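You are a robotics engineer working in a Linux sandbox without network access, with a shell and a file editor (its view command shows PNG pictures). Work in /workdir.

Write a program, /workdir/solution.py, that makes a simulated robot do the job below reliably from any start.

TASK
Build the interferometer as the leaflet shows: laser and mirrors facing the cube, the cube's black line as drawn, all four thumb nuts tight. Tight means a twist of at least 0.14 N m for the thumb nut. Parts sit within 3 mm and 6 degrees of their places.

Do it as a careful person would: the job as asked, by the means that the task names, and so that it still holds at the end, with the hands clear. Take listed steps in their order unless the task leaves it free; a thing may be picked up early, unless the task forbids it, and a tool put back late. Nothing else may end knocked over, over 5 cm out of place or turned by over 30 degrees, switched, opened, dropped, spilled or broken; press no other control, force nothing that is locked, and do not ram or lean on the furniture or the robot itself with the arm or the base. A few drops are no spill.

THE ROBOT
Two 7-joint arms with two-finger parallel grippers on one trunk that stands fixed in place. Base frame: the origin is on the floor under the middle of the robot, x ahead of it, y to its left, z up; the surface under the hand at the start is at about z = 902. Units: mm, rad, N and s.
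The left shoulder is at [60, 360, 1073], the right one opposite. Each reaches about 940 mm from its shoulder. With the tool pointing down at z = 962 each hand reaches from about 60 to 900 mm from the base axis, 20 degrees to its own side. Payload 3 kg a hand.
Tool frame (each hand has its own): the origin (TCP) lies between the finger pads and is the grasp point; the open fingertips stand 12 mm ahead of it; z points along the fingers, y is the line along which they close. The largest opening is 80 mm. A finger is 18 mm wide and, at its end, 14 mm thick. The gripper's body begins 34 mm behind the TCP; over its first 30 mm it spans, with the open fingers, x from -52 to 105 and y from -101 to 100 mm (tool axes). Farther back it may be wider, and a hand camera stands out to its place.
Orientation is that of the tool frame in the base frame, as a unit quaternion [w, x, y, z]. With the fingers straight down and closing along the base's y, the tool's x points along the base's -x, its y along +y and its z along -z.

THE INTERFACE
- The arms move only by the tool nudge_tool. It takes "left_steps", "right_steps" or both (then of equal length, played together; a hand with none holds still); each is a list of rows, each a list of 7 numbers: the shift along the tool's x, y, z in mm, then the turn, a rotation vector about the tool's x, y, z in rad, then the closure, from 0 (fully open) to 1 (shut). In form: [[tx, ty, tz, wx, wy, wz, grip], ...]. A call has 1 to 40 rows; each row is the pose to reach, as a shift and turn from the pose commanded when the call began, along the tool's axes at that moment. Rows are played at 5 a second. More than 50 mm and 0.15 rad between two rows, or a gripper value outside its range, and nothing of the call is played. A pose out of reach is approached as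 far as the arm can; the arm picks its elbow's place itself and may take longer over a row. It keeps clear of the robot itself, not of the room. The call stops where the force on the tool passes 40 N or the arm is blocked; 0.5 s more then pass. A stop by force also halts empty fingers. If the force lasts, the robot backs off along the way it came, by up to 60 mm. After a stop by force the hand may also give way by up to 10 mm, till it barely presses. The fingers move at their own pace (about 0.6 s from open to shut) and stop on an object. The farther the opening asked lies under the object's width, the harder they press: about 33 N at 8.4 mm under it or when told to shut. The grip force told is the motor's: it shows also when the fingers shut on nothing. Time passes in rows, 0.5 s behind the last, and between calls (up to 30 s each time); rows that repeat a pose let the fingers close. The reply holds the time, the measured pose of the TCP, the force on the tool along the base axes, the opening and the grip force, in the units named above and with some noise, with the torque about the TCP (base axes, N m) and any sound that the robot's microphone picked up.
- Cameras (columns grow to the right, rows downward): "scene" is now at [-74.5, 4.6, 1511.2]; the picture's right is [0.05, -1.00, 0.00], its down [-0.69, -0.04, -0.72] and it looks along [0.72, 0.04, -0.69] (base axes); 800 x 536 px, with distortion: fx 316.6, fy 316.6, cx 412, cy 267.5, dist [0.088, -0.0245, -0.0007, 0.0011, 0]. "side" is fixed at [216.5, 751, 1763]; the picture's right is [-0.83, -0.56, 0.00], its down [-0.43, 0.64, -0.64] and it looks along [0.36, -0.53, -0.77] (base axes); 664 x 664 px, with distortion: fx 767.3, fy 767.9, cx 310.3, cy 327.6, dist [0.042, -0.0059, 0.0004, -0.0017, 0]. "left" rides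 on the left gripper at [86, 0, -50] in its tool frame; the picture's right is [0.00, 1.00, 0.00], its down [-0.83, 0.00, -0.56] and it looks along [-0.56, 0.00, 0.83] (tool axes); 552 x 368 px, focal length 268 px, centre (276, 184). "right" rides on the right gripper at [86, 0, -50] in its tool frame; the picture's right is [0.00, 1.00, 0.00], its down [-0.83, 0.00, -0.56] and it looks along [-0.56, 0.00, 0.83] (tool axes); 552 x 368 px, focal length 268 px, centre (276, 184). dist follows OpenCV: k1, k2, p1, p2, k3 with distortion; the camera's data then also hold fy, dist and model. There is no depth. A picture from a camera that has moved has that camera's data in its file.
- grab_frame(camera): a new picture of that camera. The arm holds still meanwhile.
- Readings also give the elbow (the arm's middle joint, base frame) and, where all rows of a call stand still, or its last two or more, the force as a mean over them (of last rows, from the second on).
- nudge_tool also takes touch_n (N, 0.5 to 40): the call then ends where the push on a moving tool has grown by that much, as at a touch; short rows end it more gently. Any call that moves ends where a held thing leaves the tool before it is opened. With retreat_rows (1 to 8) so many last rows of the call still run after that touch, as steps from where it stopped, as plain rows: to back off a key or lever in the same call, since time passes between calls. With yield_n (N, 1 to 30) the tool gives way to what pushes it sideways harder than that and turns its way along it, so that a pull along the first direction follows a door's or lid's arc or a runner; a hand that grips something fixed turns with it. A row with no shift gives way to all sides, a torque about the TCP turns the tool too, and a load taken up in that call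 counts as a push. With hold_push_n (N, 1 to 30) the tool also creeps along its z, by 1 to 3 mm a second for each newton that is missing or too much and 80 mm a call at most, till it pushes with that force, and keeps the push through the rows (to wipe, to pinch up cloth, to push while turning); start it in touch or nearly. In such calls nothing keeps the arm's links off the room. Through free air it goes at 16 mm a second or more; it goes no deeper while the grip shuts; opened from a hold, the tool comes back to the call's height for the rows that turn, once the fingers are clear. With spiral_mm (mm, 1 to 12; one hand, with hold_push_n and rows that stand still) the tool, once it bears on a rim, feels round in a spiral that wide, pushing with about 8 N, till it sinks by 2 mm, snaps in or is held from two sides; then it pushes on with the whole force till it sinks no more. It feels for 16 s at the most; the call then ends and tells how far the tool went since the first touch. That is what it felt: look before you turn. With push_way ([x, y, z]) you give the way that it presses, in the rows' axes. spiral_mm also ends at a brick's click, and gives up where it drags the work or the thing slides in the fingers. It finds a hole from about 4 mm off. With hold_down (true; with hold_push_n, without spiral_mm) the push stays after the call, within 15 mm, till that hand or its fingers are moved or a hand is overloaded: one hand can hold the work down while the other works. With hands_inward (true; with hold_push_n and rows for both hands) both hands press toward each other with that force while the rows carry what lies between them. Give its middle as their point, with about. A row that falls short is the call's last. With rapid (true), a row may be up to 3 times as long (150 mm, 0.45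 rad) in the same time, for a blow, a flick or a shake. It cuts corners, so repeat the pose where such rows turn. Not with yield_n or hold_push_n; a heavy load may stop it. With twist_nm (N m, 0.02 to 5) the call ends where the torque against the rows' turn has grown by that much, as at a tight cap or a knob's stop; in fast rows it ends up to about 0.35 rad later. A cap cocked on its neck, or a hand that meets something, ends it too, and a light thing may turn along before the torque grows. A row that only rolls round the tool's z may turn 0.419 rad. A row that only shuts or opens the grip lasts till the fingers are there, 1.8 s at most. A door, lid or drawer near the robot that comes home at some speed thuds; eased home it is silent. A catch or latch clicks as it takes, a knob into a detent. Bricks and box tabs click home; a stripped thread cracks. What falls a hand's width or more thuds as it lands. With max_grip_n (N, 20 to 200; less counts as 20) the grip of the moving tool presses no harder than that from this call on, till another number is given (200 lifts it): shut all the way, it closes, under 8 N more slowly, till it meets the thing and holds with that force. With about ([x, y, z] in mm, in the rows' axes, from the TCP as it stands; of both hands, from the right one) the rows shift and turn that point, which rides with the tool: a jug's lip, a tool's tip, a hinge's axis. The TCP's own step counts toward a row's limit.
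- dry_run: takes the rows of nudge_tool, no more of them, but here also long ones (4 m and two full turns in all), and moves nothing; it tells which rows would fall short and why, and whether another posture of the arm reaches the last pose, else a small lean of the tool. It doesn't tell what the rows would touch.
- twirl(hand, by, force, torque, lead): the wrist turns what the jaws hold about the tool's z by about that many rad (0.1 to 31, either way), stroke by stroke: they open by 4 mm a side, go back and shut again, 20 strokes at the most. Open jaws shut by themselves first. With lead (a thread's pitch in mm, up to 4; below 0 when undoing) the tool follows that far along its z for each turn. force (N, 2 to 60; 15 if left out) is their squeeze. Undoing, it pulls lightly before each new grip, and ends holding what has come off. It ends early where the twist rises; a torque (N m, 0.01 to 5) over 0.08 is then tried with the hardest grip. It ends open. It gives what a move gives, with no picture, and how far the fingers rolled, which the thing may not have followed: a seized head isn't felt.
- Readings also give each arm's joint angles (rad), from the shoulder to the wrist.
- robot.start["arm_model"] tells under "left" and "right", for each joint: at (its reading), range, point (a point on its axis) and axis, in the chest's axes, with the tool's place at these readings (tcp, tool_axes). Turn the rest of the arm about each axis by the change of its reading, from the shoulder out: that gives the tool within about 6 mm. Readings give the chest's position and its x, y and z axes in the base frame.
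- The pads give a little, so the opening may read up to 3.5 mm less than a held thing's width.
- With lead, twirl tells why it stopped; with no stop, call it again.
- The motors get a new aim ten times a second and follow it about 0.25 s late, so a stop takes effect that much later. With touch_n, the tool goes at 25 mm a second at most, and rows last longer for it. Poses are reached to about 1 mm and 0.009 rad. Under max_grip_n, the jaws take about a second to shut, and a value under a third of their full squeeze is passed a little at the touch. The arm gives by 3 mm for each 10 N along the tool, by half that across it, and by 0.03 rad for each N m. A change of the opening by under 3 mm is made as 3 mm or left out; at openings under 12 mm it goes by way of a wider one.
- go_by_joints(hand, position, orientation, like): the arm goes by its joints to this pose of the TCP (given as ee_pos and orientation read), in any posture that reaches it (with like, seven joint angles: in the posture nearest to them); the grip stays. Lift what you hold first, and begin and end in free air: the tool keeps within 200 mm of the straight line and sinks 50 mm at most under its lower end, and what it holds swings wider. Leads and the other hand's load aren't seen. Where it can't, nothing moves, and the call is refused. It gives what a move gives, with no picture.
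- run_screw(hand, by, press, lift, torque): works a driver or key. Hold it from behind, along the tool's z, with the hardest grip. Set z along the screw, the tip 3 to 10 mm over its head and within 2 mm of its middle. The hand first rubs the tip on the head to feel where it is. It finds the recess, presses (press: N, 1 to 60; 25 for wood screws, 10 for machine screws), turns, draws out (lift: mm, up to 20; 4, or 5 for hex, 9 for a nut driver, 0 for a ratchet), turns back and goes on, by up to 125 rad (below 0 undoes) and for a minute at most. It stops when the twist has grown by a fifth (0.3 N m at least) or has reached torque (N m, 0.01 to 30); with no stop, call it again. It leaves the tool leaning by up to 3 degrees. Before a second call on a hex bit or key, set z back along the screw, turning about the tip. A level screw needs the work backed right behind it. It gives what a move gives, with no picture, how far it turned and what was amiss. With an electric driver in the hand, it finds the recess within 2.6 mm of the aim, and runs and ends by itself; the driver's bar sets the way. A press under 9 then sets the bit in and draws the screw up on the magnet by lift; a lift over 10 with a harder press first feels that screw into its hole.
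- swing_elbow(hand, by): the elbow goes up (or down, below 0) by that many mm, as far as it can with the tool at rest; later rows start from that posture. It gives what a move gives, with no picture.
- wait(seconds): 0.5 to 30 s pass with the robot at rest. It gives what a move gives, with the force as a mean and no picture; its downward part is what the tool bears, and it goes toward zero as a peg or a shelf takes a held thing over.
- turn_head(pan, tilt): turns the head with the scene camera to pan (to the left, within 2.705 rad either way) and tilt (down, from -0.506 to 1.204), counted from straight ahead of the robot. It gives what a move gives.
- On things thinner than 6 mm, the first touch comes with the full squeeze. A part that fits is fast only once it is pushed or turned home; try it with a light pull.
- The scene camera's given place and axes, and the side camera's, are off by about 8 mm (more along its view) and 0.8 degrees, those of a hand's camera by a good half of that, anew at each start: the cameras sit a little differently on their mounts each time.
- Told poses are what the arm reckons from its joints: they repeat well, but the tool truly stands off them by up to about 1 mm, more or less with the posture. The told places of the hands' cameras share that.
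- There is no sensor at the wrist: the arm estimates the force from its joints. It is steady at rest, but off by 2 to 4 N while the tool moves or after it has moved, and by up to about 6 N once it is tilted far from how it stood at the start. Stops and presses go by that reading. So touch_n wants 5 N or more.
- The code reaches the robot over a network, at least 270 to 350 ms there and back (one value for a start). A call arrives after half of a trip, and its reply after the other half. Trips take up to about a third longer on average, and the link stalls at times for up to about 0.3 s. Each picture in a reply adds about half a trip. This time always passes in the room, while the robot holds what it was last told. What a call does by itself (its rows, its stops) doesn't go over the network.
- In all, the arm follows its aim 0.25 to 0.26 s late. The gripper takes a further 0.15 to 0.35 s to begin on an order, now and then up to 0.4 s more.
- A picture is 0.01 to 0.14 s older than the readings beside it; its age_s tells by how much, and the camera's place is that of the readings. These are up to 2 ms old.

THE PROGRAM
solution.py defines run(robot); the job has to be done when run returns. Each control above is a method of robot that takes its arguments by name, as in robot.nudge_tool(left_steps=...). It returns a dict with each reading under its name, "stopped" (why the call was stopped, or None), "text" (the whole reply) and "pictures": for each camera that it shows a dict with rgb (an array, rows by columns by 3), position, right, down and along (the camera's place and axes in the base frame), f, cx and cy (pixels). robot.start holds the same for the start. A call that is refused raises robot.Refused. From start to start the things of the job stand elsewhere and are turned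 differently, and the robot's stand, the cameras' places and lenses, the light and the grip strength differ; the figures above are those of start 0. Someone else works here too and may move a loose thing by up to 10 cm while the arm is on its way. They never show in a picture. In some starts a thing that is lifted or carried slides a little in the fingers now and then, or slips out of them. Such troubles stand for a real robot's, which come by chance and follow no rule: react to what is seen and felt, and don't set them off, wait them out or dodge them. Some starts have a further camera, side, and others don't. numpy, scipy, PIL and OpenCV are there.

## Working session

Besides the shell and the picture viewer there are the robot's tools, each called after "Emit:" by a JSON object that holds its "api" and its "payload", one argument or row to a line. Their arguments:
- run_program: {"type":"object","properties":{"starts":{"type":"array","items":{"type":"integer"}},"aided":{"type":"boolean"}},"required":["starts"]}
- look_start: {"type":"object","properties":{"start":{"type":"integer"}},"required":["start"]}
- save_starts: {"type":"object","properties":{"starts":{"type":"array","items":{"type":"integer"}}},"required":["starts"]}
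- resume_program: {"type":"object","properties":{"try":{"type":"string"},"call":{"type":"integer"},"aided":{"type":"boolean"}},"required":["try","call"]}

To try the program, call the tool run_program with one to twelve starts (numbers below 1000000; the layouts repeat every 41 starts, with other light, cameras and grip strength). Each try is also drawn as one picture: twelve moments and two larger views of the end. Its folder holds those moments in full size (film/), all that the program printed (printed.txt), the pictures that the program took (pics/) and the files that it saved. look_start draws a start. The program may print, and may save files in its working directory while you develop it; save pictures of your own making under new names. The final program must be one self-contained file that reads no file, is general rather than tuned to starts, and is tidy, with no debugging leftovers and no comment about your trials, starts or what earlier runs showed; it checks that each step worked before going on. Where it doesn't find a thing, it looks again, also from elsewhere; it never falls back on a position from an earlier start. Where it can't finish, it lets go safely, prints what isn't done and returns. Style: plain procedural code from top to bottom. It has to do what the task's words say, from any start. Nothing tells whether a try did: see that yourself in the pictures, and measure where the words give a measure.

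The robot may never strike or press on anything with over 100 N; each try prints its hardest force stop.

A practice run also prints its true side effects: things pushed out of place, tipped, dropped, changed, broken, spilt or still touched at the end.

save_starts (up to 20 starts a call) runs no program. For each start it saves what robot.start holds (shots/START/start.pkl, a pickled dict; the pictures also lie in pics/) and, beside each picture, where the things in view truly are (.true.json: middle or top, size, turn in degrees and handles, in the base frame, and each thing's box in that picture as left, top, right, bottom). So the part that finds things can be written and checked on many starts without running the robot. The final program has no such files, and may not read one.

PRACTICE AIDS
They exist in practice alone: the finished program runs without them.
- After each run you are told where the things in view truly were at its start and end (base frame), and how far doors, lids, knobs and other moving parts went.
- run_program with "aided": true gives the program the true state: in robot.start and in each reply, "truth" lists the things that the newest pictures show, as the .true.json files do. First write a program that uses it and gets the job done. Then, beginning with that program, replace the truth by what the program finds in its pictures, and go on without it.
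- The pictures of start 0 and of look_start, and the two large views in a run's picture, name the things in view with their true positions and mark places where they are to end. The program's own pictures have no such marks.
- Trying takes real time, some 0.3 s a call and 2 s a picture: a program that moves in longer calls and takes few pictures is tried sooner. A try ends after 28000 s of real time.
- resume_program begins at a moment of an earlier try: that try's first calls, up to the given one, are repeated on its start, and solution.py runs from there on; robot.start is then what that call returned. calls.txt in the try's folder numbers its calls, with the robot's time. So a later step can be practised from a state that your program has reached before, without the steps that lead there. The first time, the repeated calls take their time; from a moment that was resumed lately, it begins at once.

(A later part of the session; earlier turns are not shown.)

```bash
cd /workdir; dev/final.sh; python3 dev/lint.py solution.py; wc -l solution.py; cat src/p1.py src/p3.py | grep -v '# DEV$'
```

```text
unused top ['run']
2030 solution.py
"""Build a Michelson interferometer on its base plate with two arms and their hand cameras.

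Every part has a small solid model. Fitting the models' edges to pictures calibrates the cameras, finds the parts,
measures how a part sits in the fingers and checks each finished step. Units: mm, rad, N.
"""
import itertools

import cv2
import numpy as np
from scipy.spatial import ConvexHull
from scipy.spatial.transform import Rotation

inv = np.linalg.inv
norm = np.linalg.norm
EYE = np.eye(3)
UP = EYE[2]
HANDS = ('left', 'right')
world = {}


# Frames

def frame(rotation=EYE, origin=(0, 0, 0)):
    """A pose as a 4 x 4 matrix."""
    out = np.eye(4)
    out[:3, :3] = rotation
    out[:3, 3] = origin
    return out


def turn(vector):
    return cv2.Rodrigues(np.array(vector, float))[0]


def upright(x, y, z, yaw=0.):
    return frame(turn([0, 0, yaw]), (x, y, z))


def raised(pose, height):
    return upright(0, 0, height) @ pose


def about(place, angle):
    """The turn about the vertical line through a place."""
    return upright(*place, angle) @ upright(*-place)


def twist_to_frame(twist):
    return frame(turn(twist[3:]), twist[:3])


def frame_to_twist(pose):
    return np.r_[pose[:3, 3], Rotation.from_matrix(pose[:3, :3]).as_rotvec()]


def carry(pose, points):
    """Points given in a pose's frame, expressed in the frame that the pose is given in."""
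    return np.asarray(points, float) @ pose[:3, :3].T + pose[:3, 3]


def yaw_of(pose):
    return np.arctan2(pose[1, 0] - pose[0, 1], pose[0, 0] + pose[1, 1])


def wrap(angle, period=2 * np.pi):
    return (angle + period / 2) % period - period / 2


def unit(vectors):
    return vectors / np.maximum(norm(vectors, axis=-1, keepdims=True), 1e-9)


def dot(a, b):
    return (a * b).sum(-1, keepdims=True)


def swing(start, end):
    """The smallest rotation vector that takes one direction into another."""
    axis = np.cross(start, end)
    return (unit(axis) if norm(axis) > 1e-6 else EYE[0]) * np.arctan2(norm(axis), np.dot(start, end))


def grid(*axes):
    return np.stack(np.meshgrid(*axes, indexing='ij'), -1).astype(float)


# Solid models

def mirrored(box, axes):
    """A box (x0, x1, y0, y1, z0, z1) together with its mirror images along the given axes."""
    boxes = [list(box)]
    for axis in axes:
        boxes += [b[:2 * axis] + [-b[2 * axis + 1], -b[2 * axis]] + b[2 * axis + 2:] for b in boxes]
    return boxes


def inside(model, points, margin=0.):
    boxes = model['boxes']
    hit = ((points[:, None] > boxes[:, :, 0] - margin) & (points[:, None] < boxes[:, :, 1] + margin)).all(2).any(1)
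    for axis, centre, radius, low, high in model['rods']:
        across = norm(np.delete(points, axis, 1) - centre, axis=1)
        hit |= (across < radius + margin) & (points[:, axis] > low - margin) & (points[:, axis] < high + margin)
    return hit


def circle(axis, centre, radius, level, count):
    """Points, tangents and outward directions round a circle."""
    angles = (np.arange(count) + .5) * 2 * np.pi / count
    first, second = np.delete(EYE, axis, 0)
    radial = np.outer(np.cos(angles), first) + np.outer(np.sin(angles), second)
    middle = np.insert(np.array(centre, float), axis, level)
    return middle + radius * radial, np.cross(EYE[axis], radial), radial


CONVEX, CONCAVE, FLAT, OUTLINE, LINE = range(5)


def make_model(boxes=(), rods=(), holes=(), marks=(), spacing=2., fewest=1, **more):
    """A body made of boxes and rods, with samples of its edges, hole rims and printed marks.

    A rod is (axis, centre, radius, low, high), a hole (axis, centre, radius, level, side) and a mark
    (start, end, face normal, type). An edge sample holds place, direction, the normals of two faces and its type.
    """
    model = dict(boxes=np.array(boxes, float).reshape(-1, 3, 2), rods=list(rods), **more)
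    rows = []
    for box, axis, i, j in itertools.product(model['boxes'], range(3), (0, 1), (0, 1)):
        a, b = [k for k in range(3) if k != axis]
        count = max(fewest, round((box[axis, 1] - box[axis, 0]) / spacing))
        points = np.empty((count, 3))
        points[:, axis] = box[axis, 0] + (np.arange(count) + .5) / count * (box[axis, 1] - box[axis, 0])
        points[:, a], points[:, b] = box[a, i], box[b, j]
        n1, n2 = EYE[a] * (2 * i - 1), EYE[b] * (2 * j - 1)
        beside1, beside2, across = [inside(model, points + .2 * way) for way in (n1 - n2, n2 - n1, n1 + n2)]
        for keep, m1, m2, sort in ((~beside1 & ~beside2 & ~across, n1, n2, CONVEX),
                                   (beside1 & ~beside2 & across, -n1, n2, CONCAVE),
                                   (~beside1 & beside2 & across, n1, -n2, CONCAVE)):
            rows += [np.r_[point, EYE[axis], m1, m2, sort] for point in points[keep]]
    model['pieces'] = [grid(*box).reshape(-1, 3) for box in model['boxes']]
    for axis, centre, radius, low, high in model['rods']:
        model['pieces'].append(np.vstack([circle(axis, centre, radius, level, 24)[0] for level in (low, high)]))
        for level, side in ((low, -1), (high, 1)):
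            for point, way, out in zip(*circle(axis, centre, radius, level, max(10, round(8 * radius / spacing)))):
                if not inside(model, (point + .2 * (out + side * EYE[axis]))[None])[0]:
                    rows.append(np.r_[point, way, out, side * EYE[axis], CONVEX])
    for axis, centre, radius, level, side in holes:
        for point, way, _ in zip(*circle(axis, centre, radius, level, max(14, round(8 * radius / spacing)))):
            rows.append(np.r_[point, way, side * EYE[axis], side * EYE[axis], FLAT])
    for start, end, normal, sort in marks:
        along = np.subtract(end, start)
        count = max(1, round(norm(along) / spacing))
        rows += [np.r_[start + along * (k + .5) / count, unit(along), normal, normal, sort] for k in range(count)]
    model['edges'] = np.array(rows).reshape(-1, 13)
    model['corners'] = np.vstack(model['pieces'])
    model['middle'] = (model['corners'].min(0) + model['corners'].max(0)) / 2
    model['radius'] = norm(model['corners'] - model['middle'], axis=1).max()
    return model


def filling(model):
    """Points spread evenly through a model's body."""
    if 'filling' not in model:
        cells = grid(*np.linspace(model['corners'].min(0), model['corners'].max(0), 25).T).reshape(-1, 3)
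        model['filling'] = cells[inside(model, cells)]
    return model['filling']


def centre_of_mass(model):
    if 'centre of mass' not in model:
        model['centre of mass'] = filling(model).mean(0)
    return model['centre of mass']


def blocked(model, points, eye):
    """Which of the points the model hides from the eye (all in the model's frame)."""
    rays = eye - points
    rays = np.where(abs(rays) < 1e-9, 1e-9, rays)
    spans = (model['boxes'][None] - points[:, None, :, None]) / rays[:, None, :, None]
    enter, leave = spans.min(3).max(2), spans.max(3).min(2)
    hit = ((enter < leave) & (leave > 0) & (enter < 1)).any(1)
    for axis, centre, radius, low, high in model['rods']:
        offset, way = np.delete(points, axis, 1) - centre, np.delete(rays, axis, 1)
        a, b = (way ** 2).sum(1), (offset * way).sum(1)
        root = np.sqrt(np.maximum(b * b - a * ((offset ** 2).sum(1) - radius ** 2), 0))
        ends = (np.array([low, high]) - points[:, axis, None]) / rays[:, axis, None]
        enter, leave = np.maximum((-b - root) / a, ends.min(1)), np.minimum((-b + root) / a, ends.max(1))
        hit |= (enter < leave) & (leave > 0) & (enter < 1)
    return hit


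# Pictures and edge fitting

def finger_model(width):
    half = width / 2
    return make_model(mirrored((-10, 10, half - .5, half + 15, -12, 13), [1])
                      + mirrored((-12, 12, half + 5, half + 30, -34, -8), [1]), spacing=100.)


def told_camera(picture):
    axes = np.array([picture['right'], picture['down'], picture['along']]).T
    return frame(Rotation.from_matrix(axes).as_matrix(), picture['position'])


def make_view(picture, camera, screens=(), **more):
    """A picture without distortion, prepared for edge search. Screens are (model, pose) pairs that hide things."""
    rgb = np.ascontiguousarray(picture['rgb'])
    f, centre = picture['f'], np.array([picture['cx'], picture['cy']]) - .5
    if np.any(picture.get('dist', 0)):
        lens = np.array([[f, 0, centre[0]], [0, picture.get('fy', f), centre[1]], [0, 0, 1]])
        plain = np.array([[f, 0, centre[0]], [0, f, centre[1]], [0, 0, 1]])
        rgb = cv2.undistort(rgb, lens, np.array(picture['dist'], float), None, plain)
    image = np.sqrt(rgb.astype(np.float32) + 8) * 9.24
    grey = image.mean(2, keepdims=True)
    image = grey + .7 * (image - grey)
    return dict(rgb=rgb, image=image, camera=camera, f=f, centre=centre, screens=list(screens), **more)


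def project(view, points):
    """Pixels of points given in the camera's frame."""
    return points[..., :2] / np.maximum(points[..., 2:], 1.) * view['f'] + view['centre']


def sample(image, pixel, method=cv2.INTER_LINEAR):
    pixel = pixel.astype(np.float32)
    return cv2.remap(image, pixel[..., 0], pixel[..., 1], method, borderMode=cv2.BORDER_REPLICATE)


def in_picture(view, points):
    place = carry(inv(view['camera']), points)
    pixel = project(view, place)
    return (place[..., 2] > 20) & (pixel > 4).all(-1) & (pixel < np.array(view['rgb'].shape[1::-1]) - 5).all(-1)


def unhidden(view, points, others=()):
    """Which points of the room the view shows past its screens and other (model, pose) pairs."""
    shown = in_picture(view, points)
    eye = view['camera'][:3, 3]
    for model, pose in list(others) + view['screens']:
        rays, middle = unit(points - eye), carry(pose, model['middle']) - eye
        near = shown & (norm(np.cross(rays, middle), axis=1) < model['radius'])
        if near.any():
            shown[near] = ~blocked(model, carry(inv(pose), points[near]), carry(inv(pose), eye))
    return shown


def visible_edges(model, pose, view, others=()):
    """The model's edge samples that the view shows."""
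    eye = carry(inv(pose), view['camera'][:3, 3])
    rows = [model['edges']]
    for axis, centre, radius, low, high in model['rods']:
        offset = np.delete(eye, axis) - centre
        half_arc = np.arccos(min(radius / max(norm(offset), 1e-6), 1.))
        levels = np.arange(low + 1, high - .5, 2.)
        for angle in np.arctan2(offset[1], offset[0]) + np.array([-half_arc, half_arc]):
            radial = np.insert([np.cos(angle), np.sin(angle)], axis, 0)
            points = np.insert(np.array(centre, float), axis, 0) + radius * radial + np.outer(levels, EYE[axis])
            rows.append(np.c_[points, np.tile(np.r_[EYE[axis], radial, radial, OUTLINE], (len(levels), 1))])
    rows = np.vstack(rows)
    sight = unit(eye - rows[:, :3])
    face1, face2, sort = (sight * rows[:, 6:9]).sum(1), (sight * rows[:, 9:12]).sum(1), rows[:, 12]
    facing = np.where(sort == CONVEX, np.maximum(face1, face2) > .05, np.minimum(face1, face2) > .15)
    rows = rows[(facing | (sort == OUTLINE)) & (abs((sight * rows[:, 3:6]).sum(1)) < .96)]
    lifted = carry(pose, rows[:, :3] + .3 * (rows[:, 6:9] + rows[:, 9:12]))
    return rows[unhidden(view, lifted, [(model, pose)] + list(others))]


def edge_pixels(rows, to_camera, view):
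    """Pixels of edge samples and the edges' unit normals in the picture."""
    pixel = project(view, carry(to_camera, rows[:, :3]))
    along = unit(project(view, carry(to_camera, rows[:, :3] + .1 * rows[:, 3:6])) - pixel)
    return pixel, along[:, ::-1] * [-1, 1]


def match_edges(view, pixel, normal, is_line, reach):
    """The best step of brightness or colour (or thin dark line) across each edge sample: offset and strength."""
    steps = np.arange(-reach - 2, reach + 2.1, .5)
    across = pixel[:, None] + steps[:, None] * normal[:, None]
    along = normal[:, None, ::-1] * [-1, 1]
    profile = np.mean([sample(view['image'], across + k * along, cv2.INTER_CUBIC) for k in range(-2, 3)], 0)
    step = norm(profile[:, 5:-1] + profile[:, 4:-2] - profile[:, 2:-4] - profile[:, 1:-5], axis=2) / 2
    dip = (profile[:, 6:] + profile[:, :-6] - 2 * profile[:, 3:-3])[..., 1:].mean(2)
    response = np.where(is_line[:, None], dip, step)
    before, at, after = response[:, :-2], response[:, 1:-1], response[:, 2:]
    strength = np.where((at >= before) & (at > after), np.maximum(at, 0), 0)
    offset = steps[4:-4] + np.clip(.25 * (before - after) / np.minimum(before - 2 * at + after, -1e-6), -.5, .5)
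    best = (np.sqrt(strength) * np.exp(-1.4 * (offset / reach) ** 2)).argmax(1)[:, None]
    return np.take_along_axis(offset, best, 1)[:, 0], np.take_along_axis(strength, best, 1)[:, 0]


def spread(slide, rise, tilt, spin):
    """How far a fit may move a pose along and about each of its axes."""
    return np.array([slide, slide, rise, tilt, tilt, spin])


FIXED = spread(1e-3, 1e-3, 1e-5, 1e-5)
ARM_WOBBLE = spread(.4, .4, .0012, .0012)
STEADY = spread(.15, .15, .0007, .0007)
ON_MOUNT = spread(.8, .8, .002, .002)


def moved_by(state, bodies, views):
    """Poses of bodies and cameras after the twists in a fit's state: one a body, one a view and one for the mount."""
    moves = [twist_to_frame(twist) for twist in state]
    return ([pivot @ move @ inv(pivot) @ pose for (_, pose, pivot, _), move in zip(bodies, moves)],
            [view['camera'] @ moves[-1] @ move for view, move in zip(views, moves[len(bodies):])])


def fit(bodies, views, reaches, others=(), wobble=ARM_WOBBLE, mount=FIXED):
    """Move bodies and cameras until the bodies' edges lie on the edges in the views.

    A body is (model, pose, pivot, spread): it may move about the pivot frame by about its spread. Each camera may
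    move by the wobble, and all together on their mount. Reaches are the search widths in pixels, one a round.
    The result tells for each body how many edge samples were seen, and the share of them that match (its support).
    """
    count = len(bodies)
    stiffness = np.concatenate([body[3] for body in bodies] + [wobble] * len(views) + [mount]) ** -2.
    state = np.zeros((count + len(views) + 1, 6))
    poses, cameras = moved_by(state, bodies, views)
    for reach in reaches:
        matches = []
        for b, v in itertools.product(range(count), range(len(views))):
            rest = [(bodies[k][0], poses[k]) for k in range(count) if k != b] + list(others)
            rows = visible_edges(bodies[b][0], poses[b], dict(views[v], camera=cameras[v]), rest)
            if len(rows):
                pixel, normal = edge_pixels(rows, inv(cameras[v]) @ poses[b], views[v])
                offset, strength = match_edges(views[v], pixel, normal, rows[:, 12] == LINE, reach)
                matches.append((b, v, rows[:, :3], pixel + offset[:, None] * normal, normal, strength))
        for tolerance in max(reach / 4, .4) * np.array([2, 1.4, 1, 1]):
            matrix, vector = np.diag(stiffness), -stiffness * state.ravel()
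            seen, matched = np.zeros(count), np.zeros(count)
            for b, v, points, goal, normal, strength in matches:
                place = carry(inv(cameras[v]) @ poses[b], points)
                miss = ((goal - project(views[v], place)) * normal).sum(1)
                slope = np.c_[normal, -(normal * place[:, :2]).sum(1) / place[:, 2]] * views[v]['f'] / place[:, 2:]
                to_pivot = inv(bodies[b][2]) @ cameras[v]
                pull = slope @ to_pivot[:3, :3].T
                by_camera = -np.c_[slope, np.cross(place, slope)]
                jacobian = np.c_[pull, np.cross(carry(to_pivot, place) - state[b, :3], pull), by_camera, by_camera]
                clarity = strength ** 2 / (strength ** 2 + 36)
                weight = clarity / (1 + (miss / tolerance) ** 2) ** 1.5 / (2 * tolerance) ** 2
                index = (6 * np.array([b, count + v, len(state) - 1])[:, None] + np.arange(6)).ravel()
                matrix[np.ix_(index, index)] += jacobian.T @ (jacobian * weight[:, None])
                vector[index] += jacobian.T @ (miss * weight)
                seen[b] += len(miss)
                matched[b] += (strength ** 2 / (strength ** 2 + 9) * (abs(miss) < .8)).sum()
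            state += np.linalg.solve(matrix, vector).reshape(-1, 6)
            poses, cameras = moved_by(state, bodies, views)
    support = matched / np.maximum(seen, 20)
    return dict(poses=poses, cameras=cameras, mount=twist_to_frame(state[-1]), seen=seen, support=support)


def guess_plate(views, around, span):
    """Match the light plate, mats and leaflet against the dark table in a top view of the pictures."""
    step = 4.
    xs, ys = np.arange(-220 - span, 240 + span, step), np.arange(-500 - span, 550 + span, step)
    margin = int(span / step)
    local = grid(xs, ys, [0])[:, :, 0]
    pattern = np.zeros(local.shape[:2], np.float32)
    for x0, x1, y0, y1 in MAT_AREAS + [PLATE_AREA, (185, 300, -185, 235)]:
        pattern[(local[..., 0] > x0) & (local[..., 0] < x1) & (local[..., 1] > y0) & (local[..., 1] < y1)] = 1
    best = (0., around)
    for yaw in np.radians(np.arange(-9, 9.1, 1.5)):
        pose = around @ upright(0, 0, 0, yaw)
        points = carry(pose, local - 6 * UP)
        total, number = 0, 0
        for view in views:
            shown = in_picture(view, points)
            grey = sample(view['rgb'], project(view, carry(inv(view['camera']), points))).mean(2)
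            total, number = total + shown * (np.minimum(grey / np.percentile(grey[shown], 80), 1) - .6), number + shown
        top = (total / np.maximum(number, 1)).astype(np.float32)
        score = cv2.matchTemplate(top, pattern[margin:-margin, margin:-margin], cv2.TM_CCOEFF_NORMED)
        i, j = np.unravel_index(score.argmax(), score.shape)
        if score[i, j] > best[0]:
            best = (score[i, j], pose @ upright((i - margin) * step, (j - margin) * step, 0))
    return best
```

```bash
cd /workdir; cat src/p4.py | grep -v '# DEV$'; grep -n -i "debug\|trial\|start [0-9]\|note(\|keep(\|STRESS\|pickle\|open(" solution.py; awk 'length>121' solution.py | head
```

```text
# Moving the arms

DOWN = np.diag([-1., 1., -1.])
EMPTY = 1.5


def command(name, **arguments):
    """Call one of the robot's controls, keep its readings, and notice if a carried thing is gone."""
    reply = getattr(world['robot'], name)(**arguments)
    world['reading'].update({key: value for key, value in reply.items() if key.startswith(HANDS)})
    plan = world['carrying']
    if plan and (opening(plan['hand']) < EMPTY or 'left the tool' in (reply.get('stopped') or '')):
        raise RuntimeError(f'the {plan["thing"]["kind"]} slipped out of the fingers')
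    return reply


def tool(hand):
    w, x, y, z = world['reading'][hand + '_orientation']
    return frame(Rotation.from_quat([x, y, z, w]).as_matrix(), world['reading'][hand + '_ee_pos'])


def opening(hand):
    return world['reading'][hand + '_width']


def joints(hand):
    return np.array(world['reading'][hand + '_joint angles'])


def posture(hand, poses):
    """For tool poses: the last joint's angle from the middle of its range, and the room left to the arm's limits."""
    shoulder, middle, half_range = world['arms'][hand]
    along = poses[..., :3, 2]
    flange = poses[..., :3, 3] - 207 * along - shoulder
    forearm = unit(flange)
    for _ in range(3):
        side = unit(forearm - along * dot(forearm, along))
        wrist = flange - 88 * side
        span = norm(wrist, axis=-1, keepdims=True)
        out = wrist / span
        dip = .21 + np.arccos(np.clip((393 ** 2 + span ** 2 - 327 ** 2) / (2 * 393 * span), -1, 1))
        forearm = out * np.cos(dip) - unit(UP - out * out[..., 2:]) * np.sin(dip)
    roll = wrap(np.arctan2(-dot(side, poses[..., :3, 1]), -dot(side, poses[..., :3, 0])) - middle)
    bend = np.arccos(np.clip(dot(forearm, along), -1, 1))
    room = np.min([712 - span, span - 240, 100 * (half_range - .2 - abs(roll)), 100 * (bend - .3)], 0)
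    return roll[..., 0], room[..., 0]


def tilt_and_yaw(pose):
    tilt = swing(-UP, pose[:3, 2])
    return tilt, yaw_of(turn(-tilt) @ pose[:3, :3] @ DOWN)


def tool_pose(place, yaw, tilt=(0, 0, 0)):
    return frame(turn(tilt) @ turn([0, 0, yaw]) @ DOWN, place)


def path(hand, start, goal, stride=35.):
    """Poses along the straight way to the goal, turning the way round that the wrist allows."""
    (tilt0, yaw0), (tilt1, yaw1) = tilt_and_yaw(start), tilt_and_yaw(goal)
    way = goal[:3, 3] - start[:3, 3]
    for spin in sorted(wrap(yaw1 - yaw0) + np.array([0, -2, 2]) * np.pi, key=abs):
        count = int(max(norm(way) / stride, (abs(spin) + norm(tilt1 - tilt0)) / .125)) + 1
        poses = np.array([tool_pose(start[:3, 3] + k * way, yaw0 + k * spin, tilt0 + k * (tilt1 - tilt0))
                          for k in np.linspace(0, 1, count + 1)])
        if abs(np.diff(posture(hand, poses)[0])).max() < 2:
            break
    return poses[1:]


def play(hand, poses, **options):
    """Send poses to the arm. Returns why it stopped early, or None."""
    for first in range(0, len(poses), 20):
        base = inv(tool(hand))
        rows = [frame_to_twist(base @ pose).tolist() + [world['closure'][hand]] for pose in poses[first:first + 20]]
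        stopped = command('nudge_tool', **{hand + '_steps': rows}, **options)['stopped']
        if stopped:
            return stopped
    return None


def shift(hand, steps, **options):
    """Shift the tool by steps along the base axes. Axes with no step stay where they are."""
    for first in range(0, len(steps), 40):
        rows = (np.array(steps[first:first + 40]) - (steps[first - 1] if first else 0)) @ tool(hand)[:3, :3]
        rows = [[*row, 0., 0., 0., world['closure'][hand]] for row in rows.tolist()]
        stopped = command('nudge_tool', **{hand + '_steps': rows}, **options)['stopped']
        if stopped:
            return stopped
    return None


def skeleton(hand, angles):
    """The places and axes of an arm's joints, and its tool's pose, at these joint angles."""
    arm = world['arm model'][hand]
    pose, places, axes = world['chest'], [], []
    for point, axis, change in zip(arm['point'], arm['axis'], angles - arm['at']):
        places.append(carry(pose, point))
        axes.append(pose[:3, :3] @ axis)
        rotation = turn(np.multiply(change, axis))
        pose = pose @ frame(rotation, point - rotation @ point)
    return np.array(places), np.array(axes), pose @ frame(np.transpose(arm['tool_axes']), arm['tcp'])


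def joints_for(hand, angles, goal):
    """Joint angles that reach a near goal with the least change, and the way they can change with the tool at rest."""
    for _ in range(3):
        places, axes, pose = skeleton(hand, angles)
        jacobian = np.c_[np.cross(axes, pose[:3, 3] - places) / 1000, axes].T
        miss = np.r_[(goal - pose)[:3, 3] / 1000, cv2.Rodrigues(goal[:3, :3] @ pose[:3, :3].T)[0].ravel()]
        angles = angles + jacobian.T @ np.linalg.solve(jacobian @ jacobian.T + 1e-5 * np.eye(6), miss)
    return angles, np.linalg.svd(jacobian)[2][-1]


def arm_room(hand, angles):
    """The room that an arm has to spare beyond its margins to its joints' limits and to the bench's corner posts."""
    low, high = np.transpose(world['arm model'][hand]['range'])
    places, axes, _ = skeleton(hand, angles)
    shoulder, elbow, wrist = places[0], places[3], places[5]
    spine = [(shoulder + places[2]) / 2, places[2], elbow + 55 * axes[3], elbow - 55 * axes[3]]
    spine += list(np.linspace(elbow, wrist, 7))
    gaps = np.maximum(abs(carry(inv(world['plate']), spine)[:, None, :2] - POSTS) - POST_RADIUS, 0)
    return min(300 * (np.minimum(angles - low, high - angles).min() - .07), norm(gaps, axis=2).min() - 82)


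def forecast(hand, angles, poses, least_room=0.):
    """How many of the poses the arm can follow from these joint angles, and how awkward it stands by then."""
    count = 0
    for pose in poses:
        following = joints_for(hand, angles, pose)[0]
        if arm_room(hand, following) < least_room:
            break
        angles, count = following, count + 1
    return count, abs(angles[2])


def arrange_elbow(hand, poses, tolerance=1.):
    """Swing the elbow, if need be, to where the arm can follow most of the poses. Returns how many that are."""
    angles = joints(hand)
    count, awkward = forecast(hand, angles, poses)
    if count == len(poses) and awkward < tolerance:
        return count
    here, modelled = tool(hand), skeleton(hand, angles)[2]
    best = (100 * count - awkward + .3 * tolerance, count, [])
    for side in (1, -1):
        chain, way = [angles], side * joints_for(hand, angles, modelled)[1]
        for _ in range(14):
            following, onward = joints_for(hand, chain[-1] + .3 * way, modelled)
            if arm_room(hand, following) < min(0, arm_room(hand, chain[-1]) - 3):
                break
            chain, way = chain + [following], onward * np.sign(onward @ way)
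            count, awkward = forecast(hand, following, poses)
            best = max(best, (100 * count - awkward - .02 * len(chain), count, chain[1:]), key=lambda option: option[0])
    x, y, z, w = Rotation.from_matrix(here[:3, :3]).as_quat()
    try:
        for following in best[2]:
            command('go_by_joints', hand=hand, position=here[:3, 3].tolist(), orientation=[w, x, y, z],
                    like=following.tolist())
    except world['robot'].Refused as refusal:
        print(f'The {hand} elbow stays short of its best place: {refusal}')
    return forecast(hand, joints(hand), poses)[0]


def follow(hand, poses):
    """Go through the poses in free air. Where the arm has no room to spare, it goes a short way on smaller margins."""
    while len(poses):
        count = arrange_elbow(hand, poses)
        count = count or forecast(hand, joints(hand), poses[:3], min(arm_room(hand, joints(hand)) - 1, -12))[0]
        stopped = play(hand, poses[:count]) if count else 'no room for the arm'
        miss = frame_to_twist(inv(poses[count - 1]) @ tool(hand))
        if stopped or norm(miss[:3]) > 12 or norm(miss[3:]) > .08:
            raise RuntimeError(f'the {hand} hand did not arrive ({stopped})')
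        poses = poses[count:]


def go_up(hand, height):
    follow(hand, path(hand, tool(hand), raised(tool(hand), height), 14.))


def set_jaws(hand, width):
    world['closure'][hand] = float(np.clip(1 - width / 80, 0, 1))
    command('nudge_tool', **{hand + '_steps': [[0., 0., 0., 0., 0., 0., world['closure'][hand]]]})


def snapshot(hand):
    picture = command('grab_frame', camera=hand)['pictures'][hand]
    pose = tool(hand)
    return make_view(picture, pose @ world['mount'][hand], [(finger_model(opening(hand)), pose)], hand=hand, tool=pose)


def azimuth(hand, point):
    """The direction from an arm's shoulder to a point."""
    way = point - world['arms'][hand][0]
    return np.arctan2(way[1], way[0])


def side_of(hand):
    return 1 if hand == 'left' else -1


def other_hand(hand):
    return HANDS[hand == 'left']


def nearest_hands(place):
    return sorted(HANDS, key=lambda hand: norm(place - world['arms'][hand][0]))


def parking(hand):
    """Where the idle hand waits: high up and as far out as the bench's corner post allows."""
    shoulder, side = world['arms'][hand][0], side_of(hand)
    post = carry(world['plate'], [*POSTS[hand == 'right'], 0])
    way = side * min(.15, side * azimuth(hand, post) - np.arcsin(min(128 / norm((post - shoulder)[:2]), 1)))
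    return tool_pose(shoulder + [450 * np.cos(way), 450 * np.sin(way), 160], way)
```

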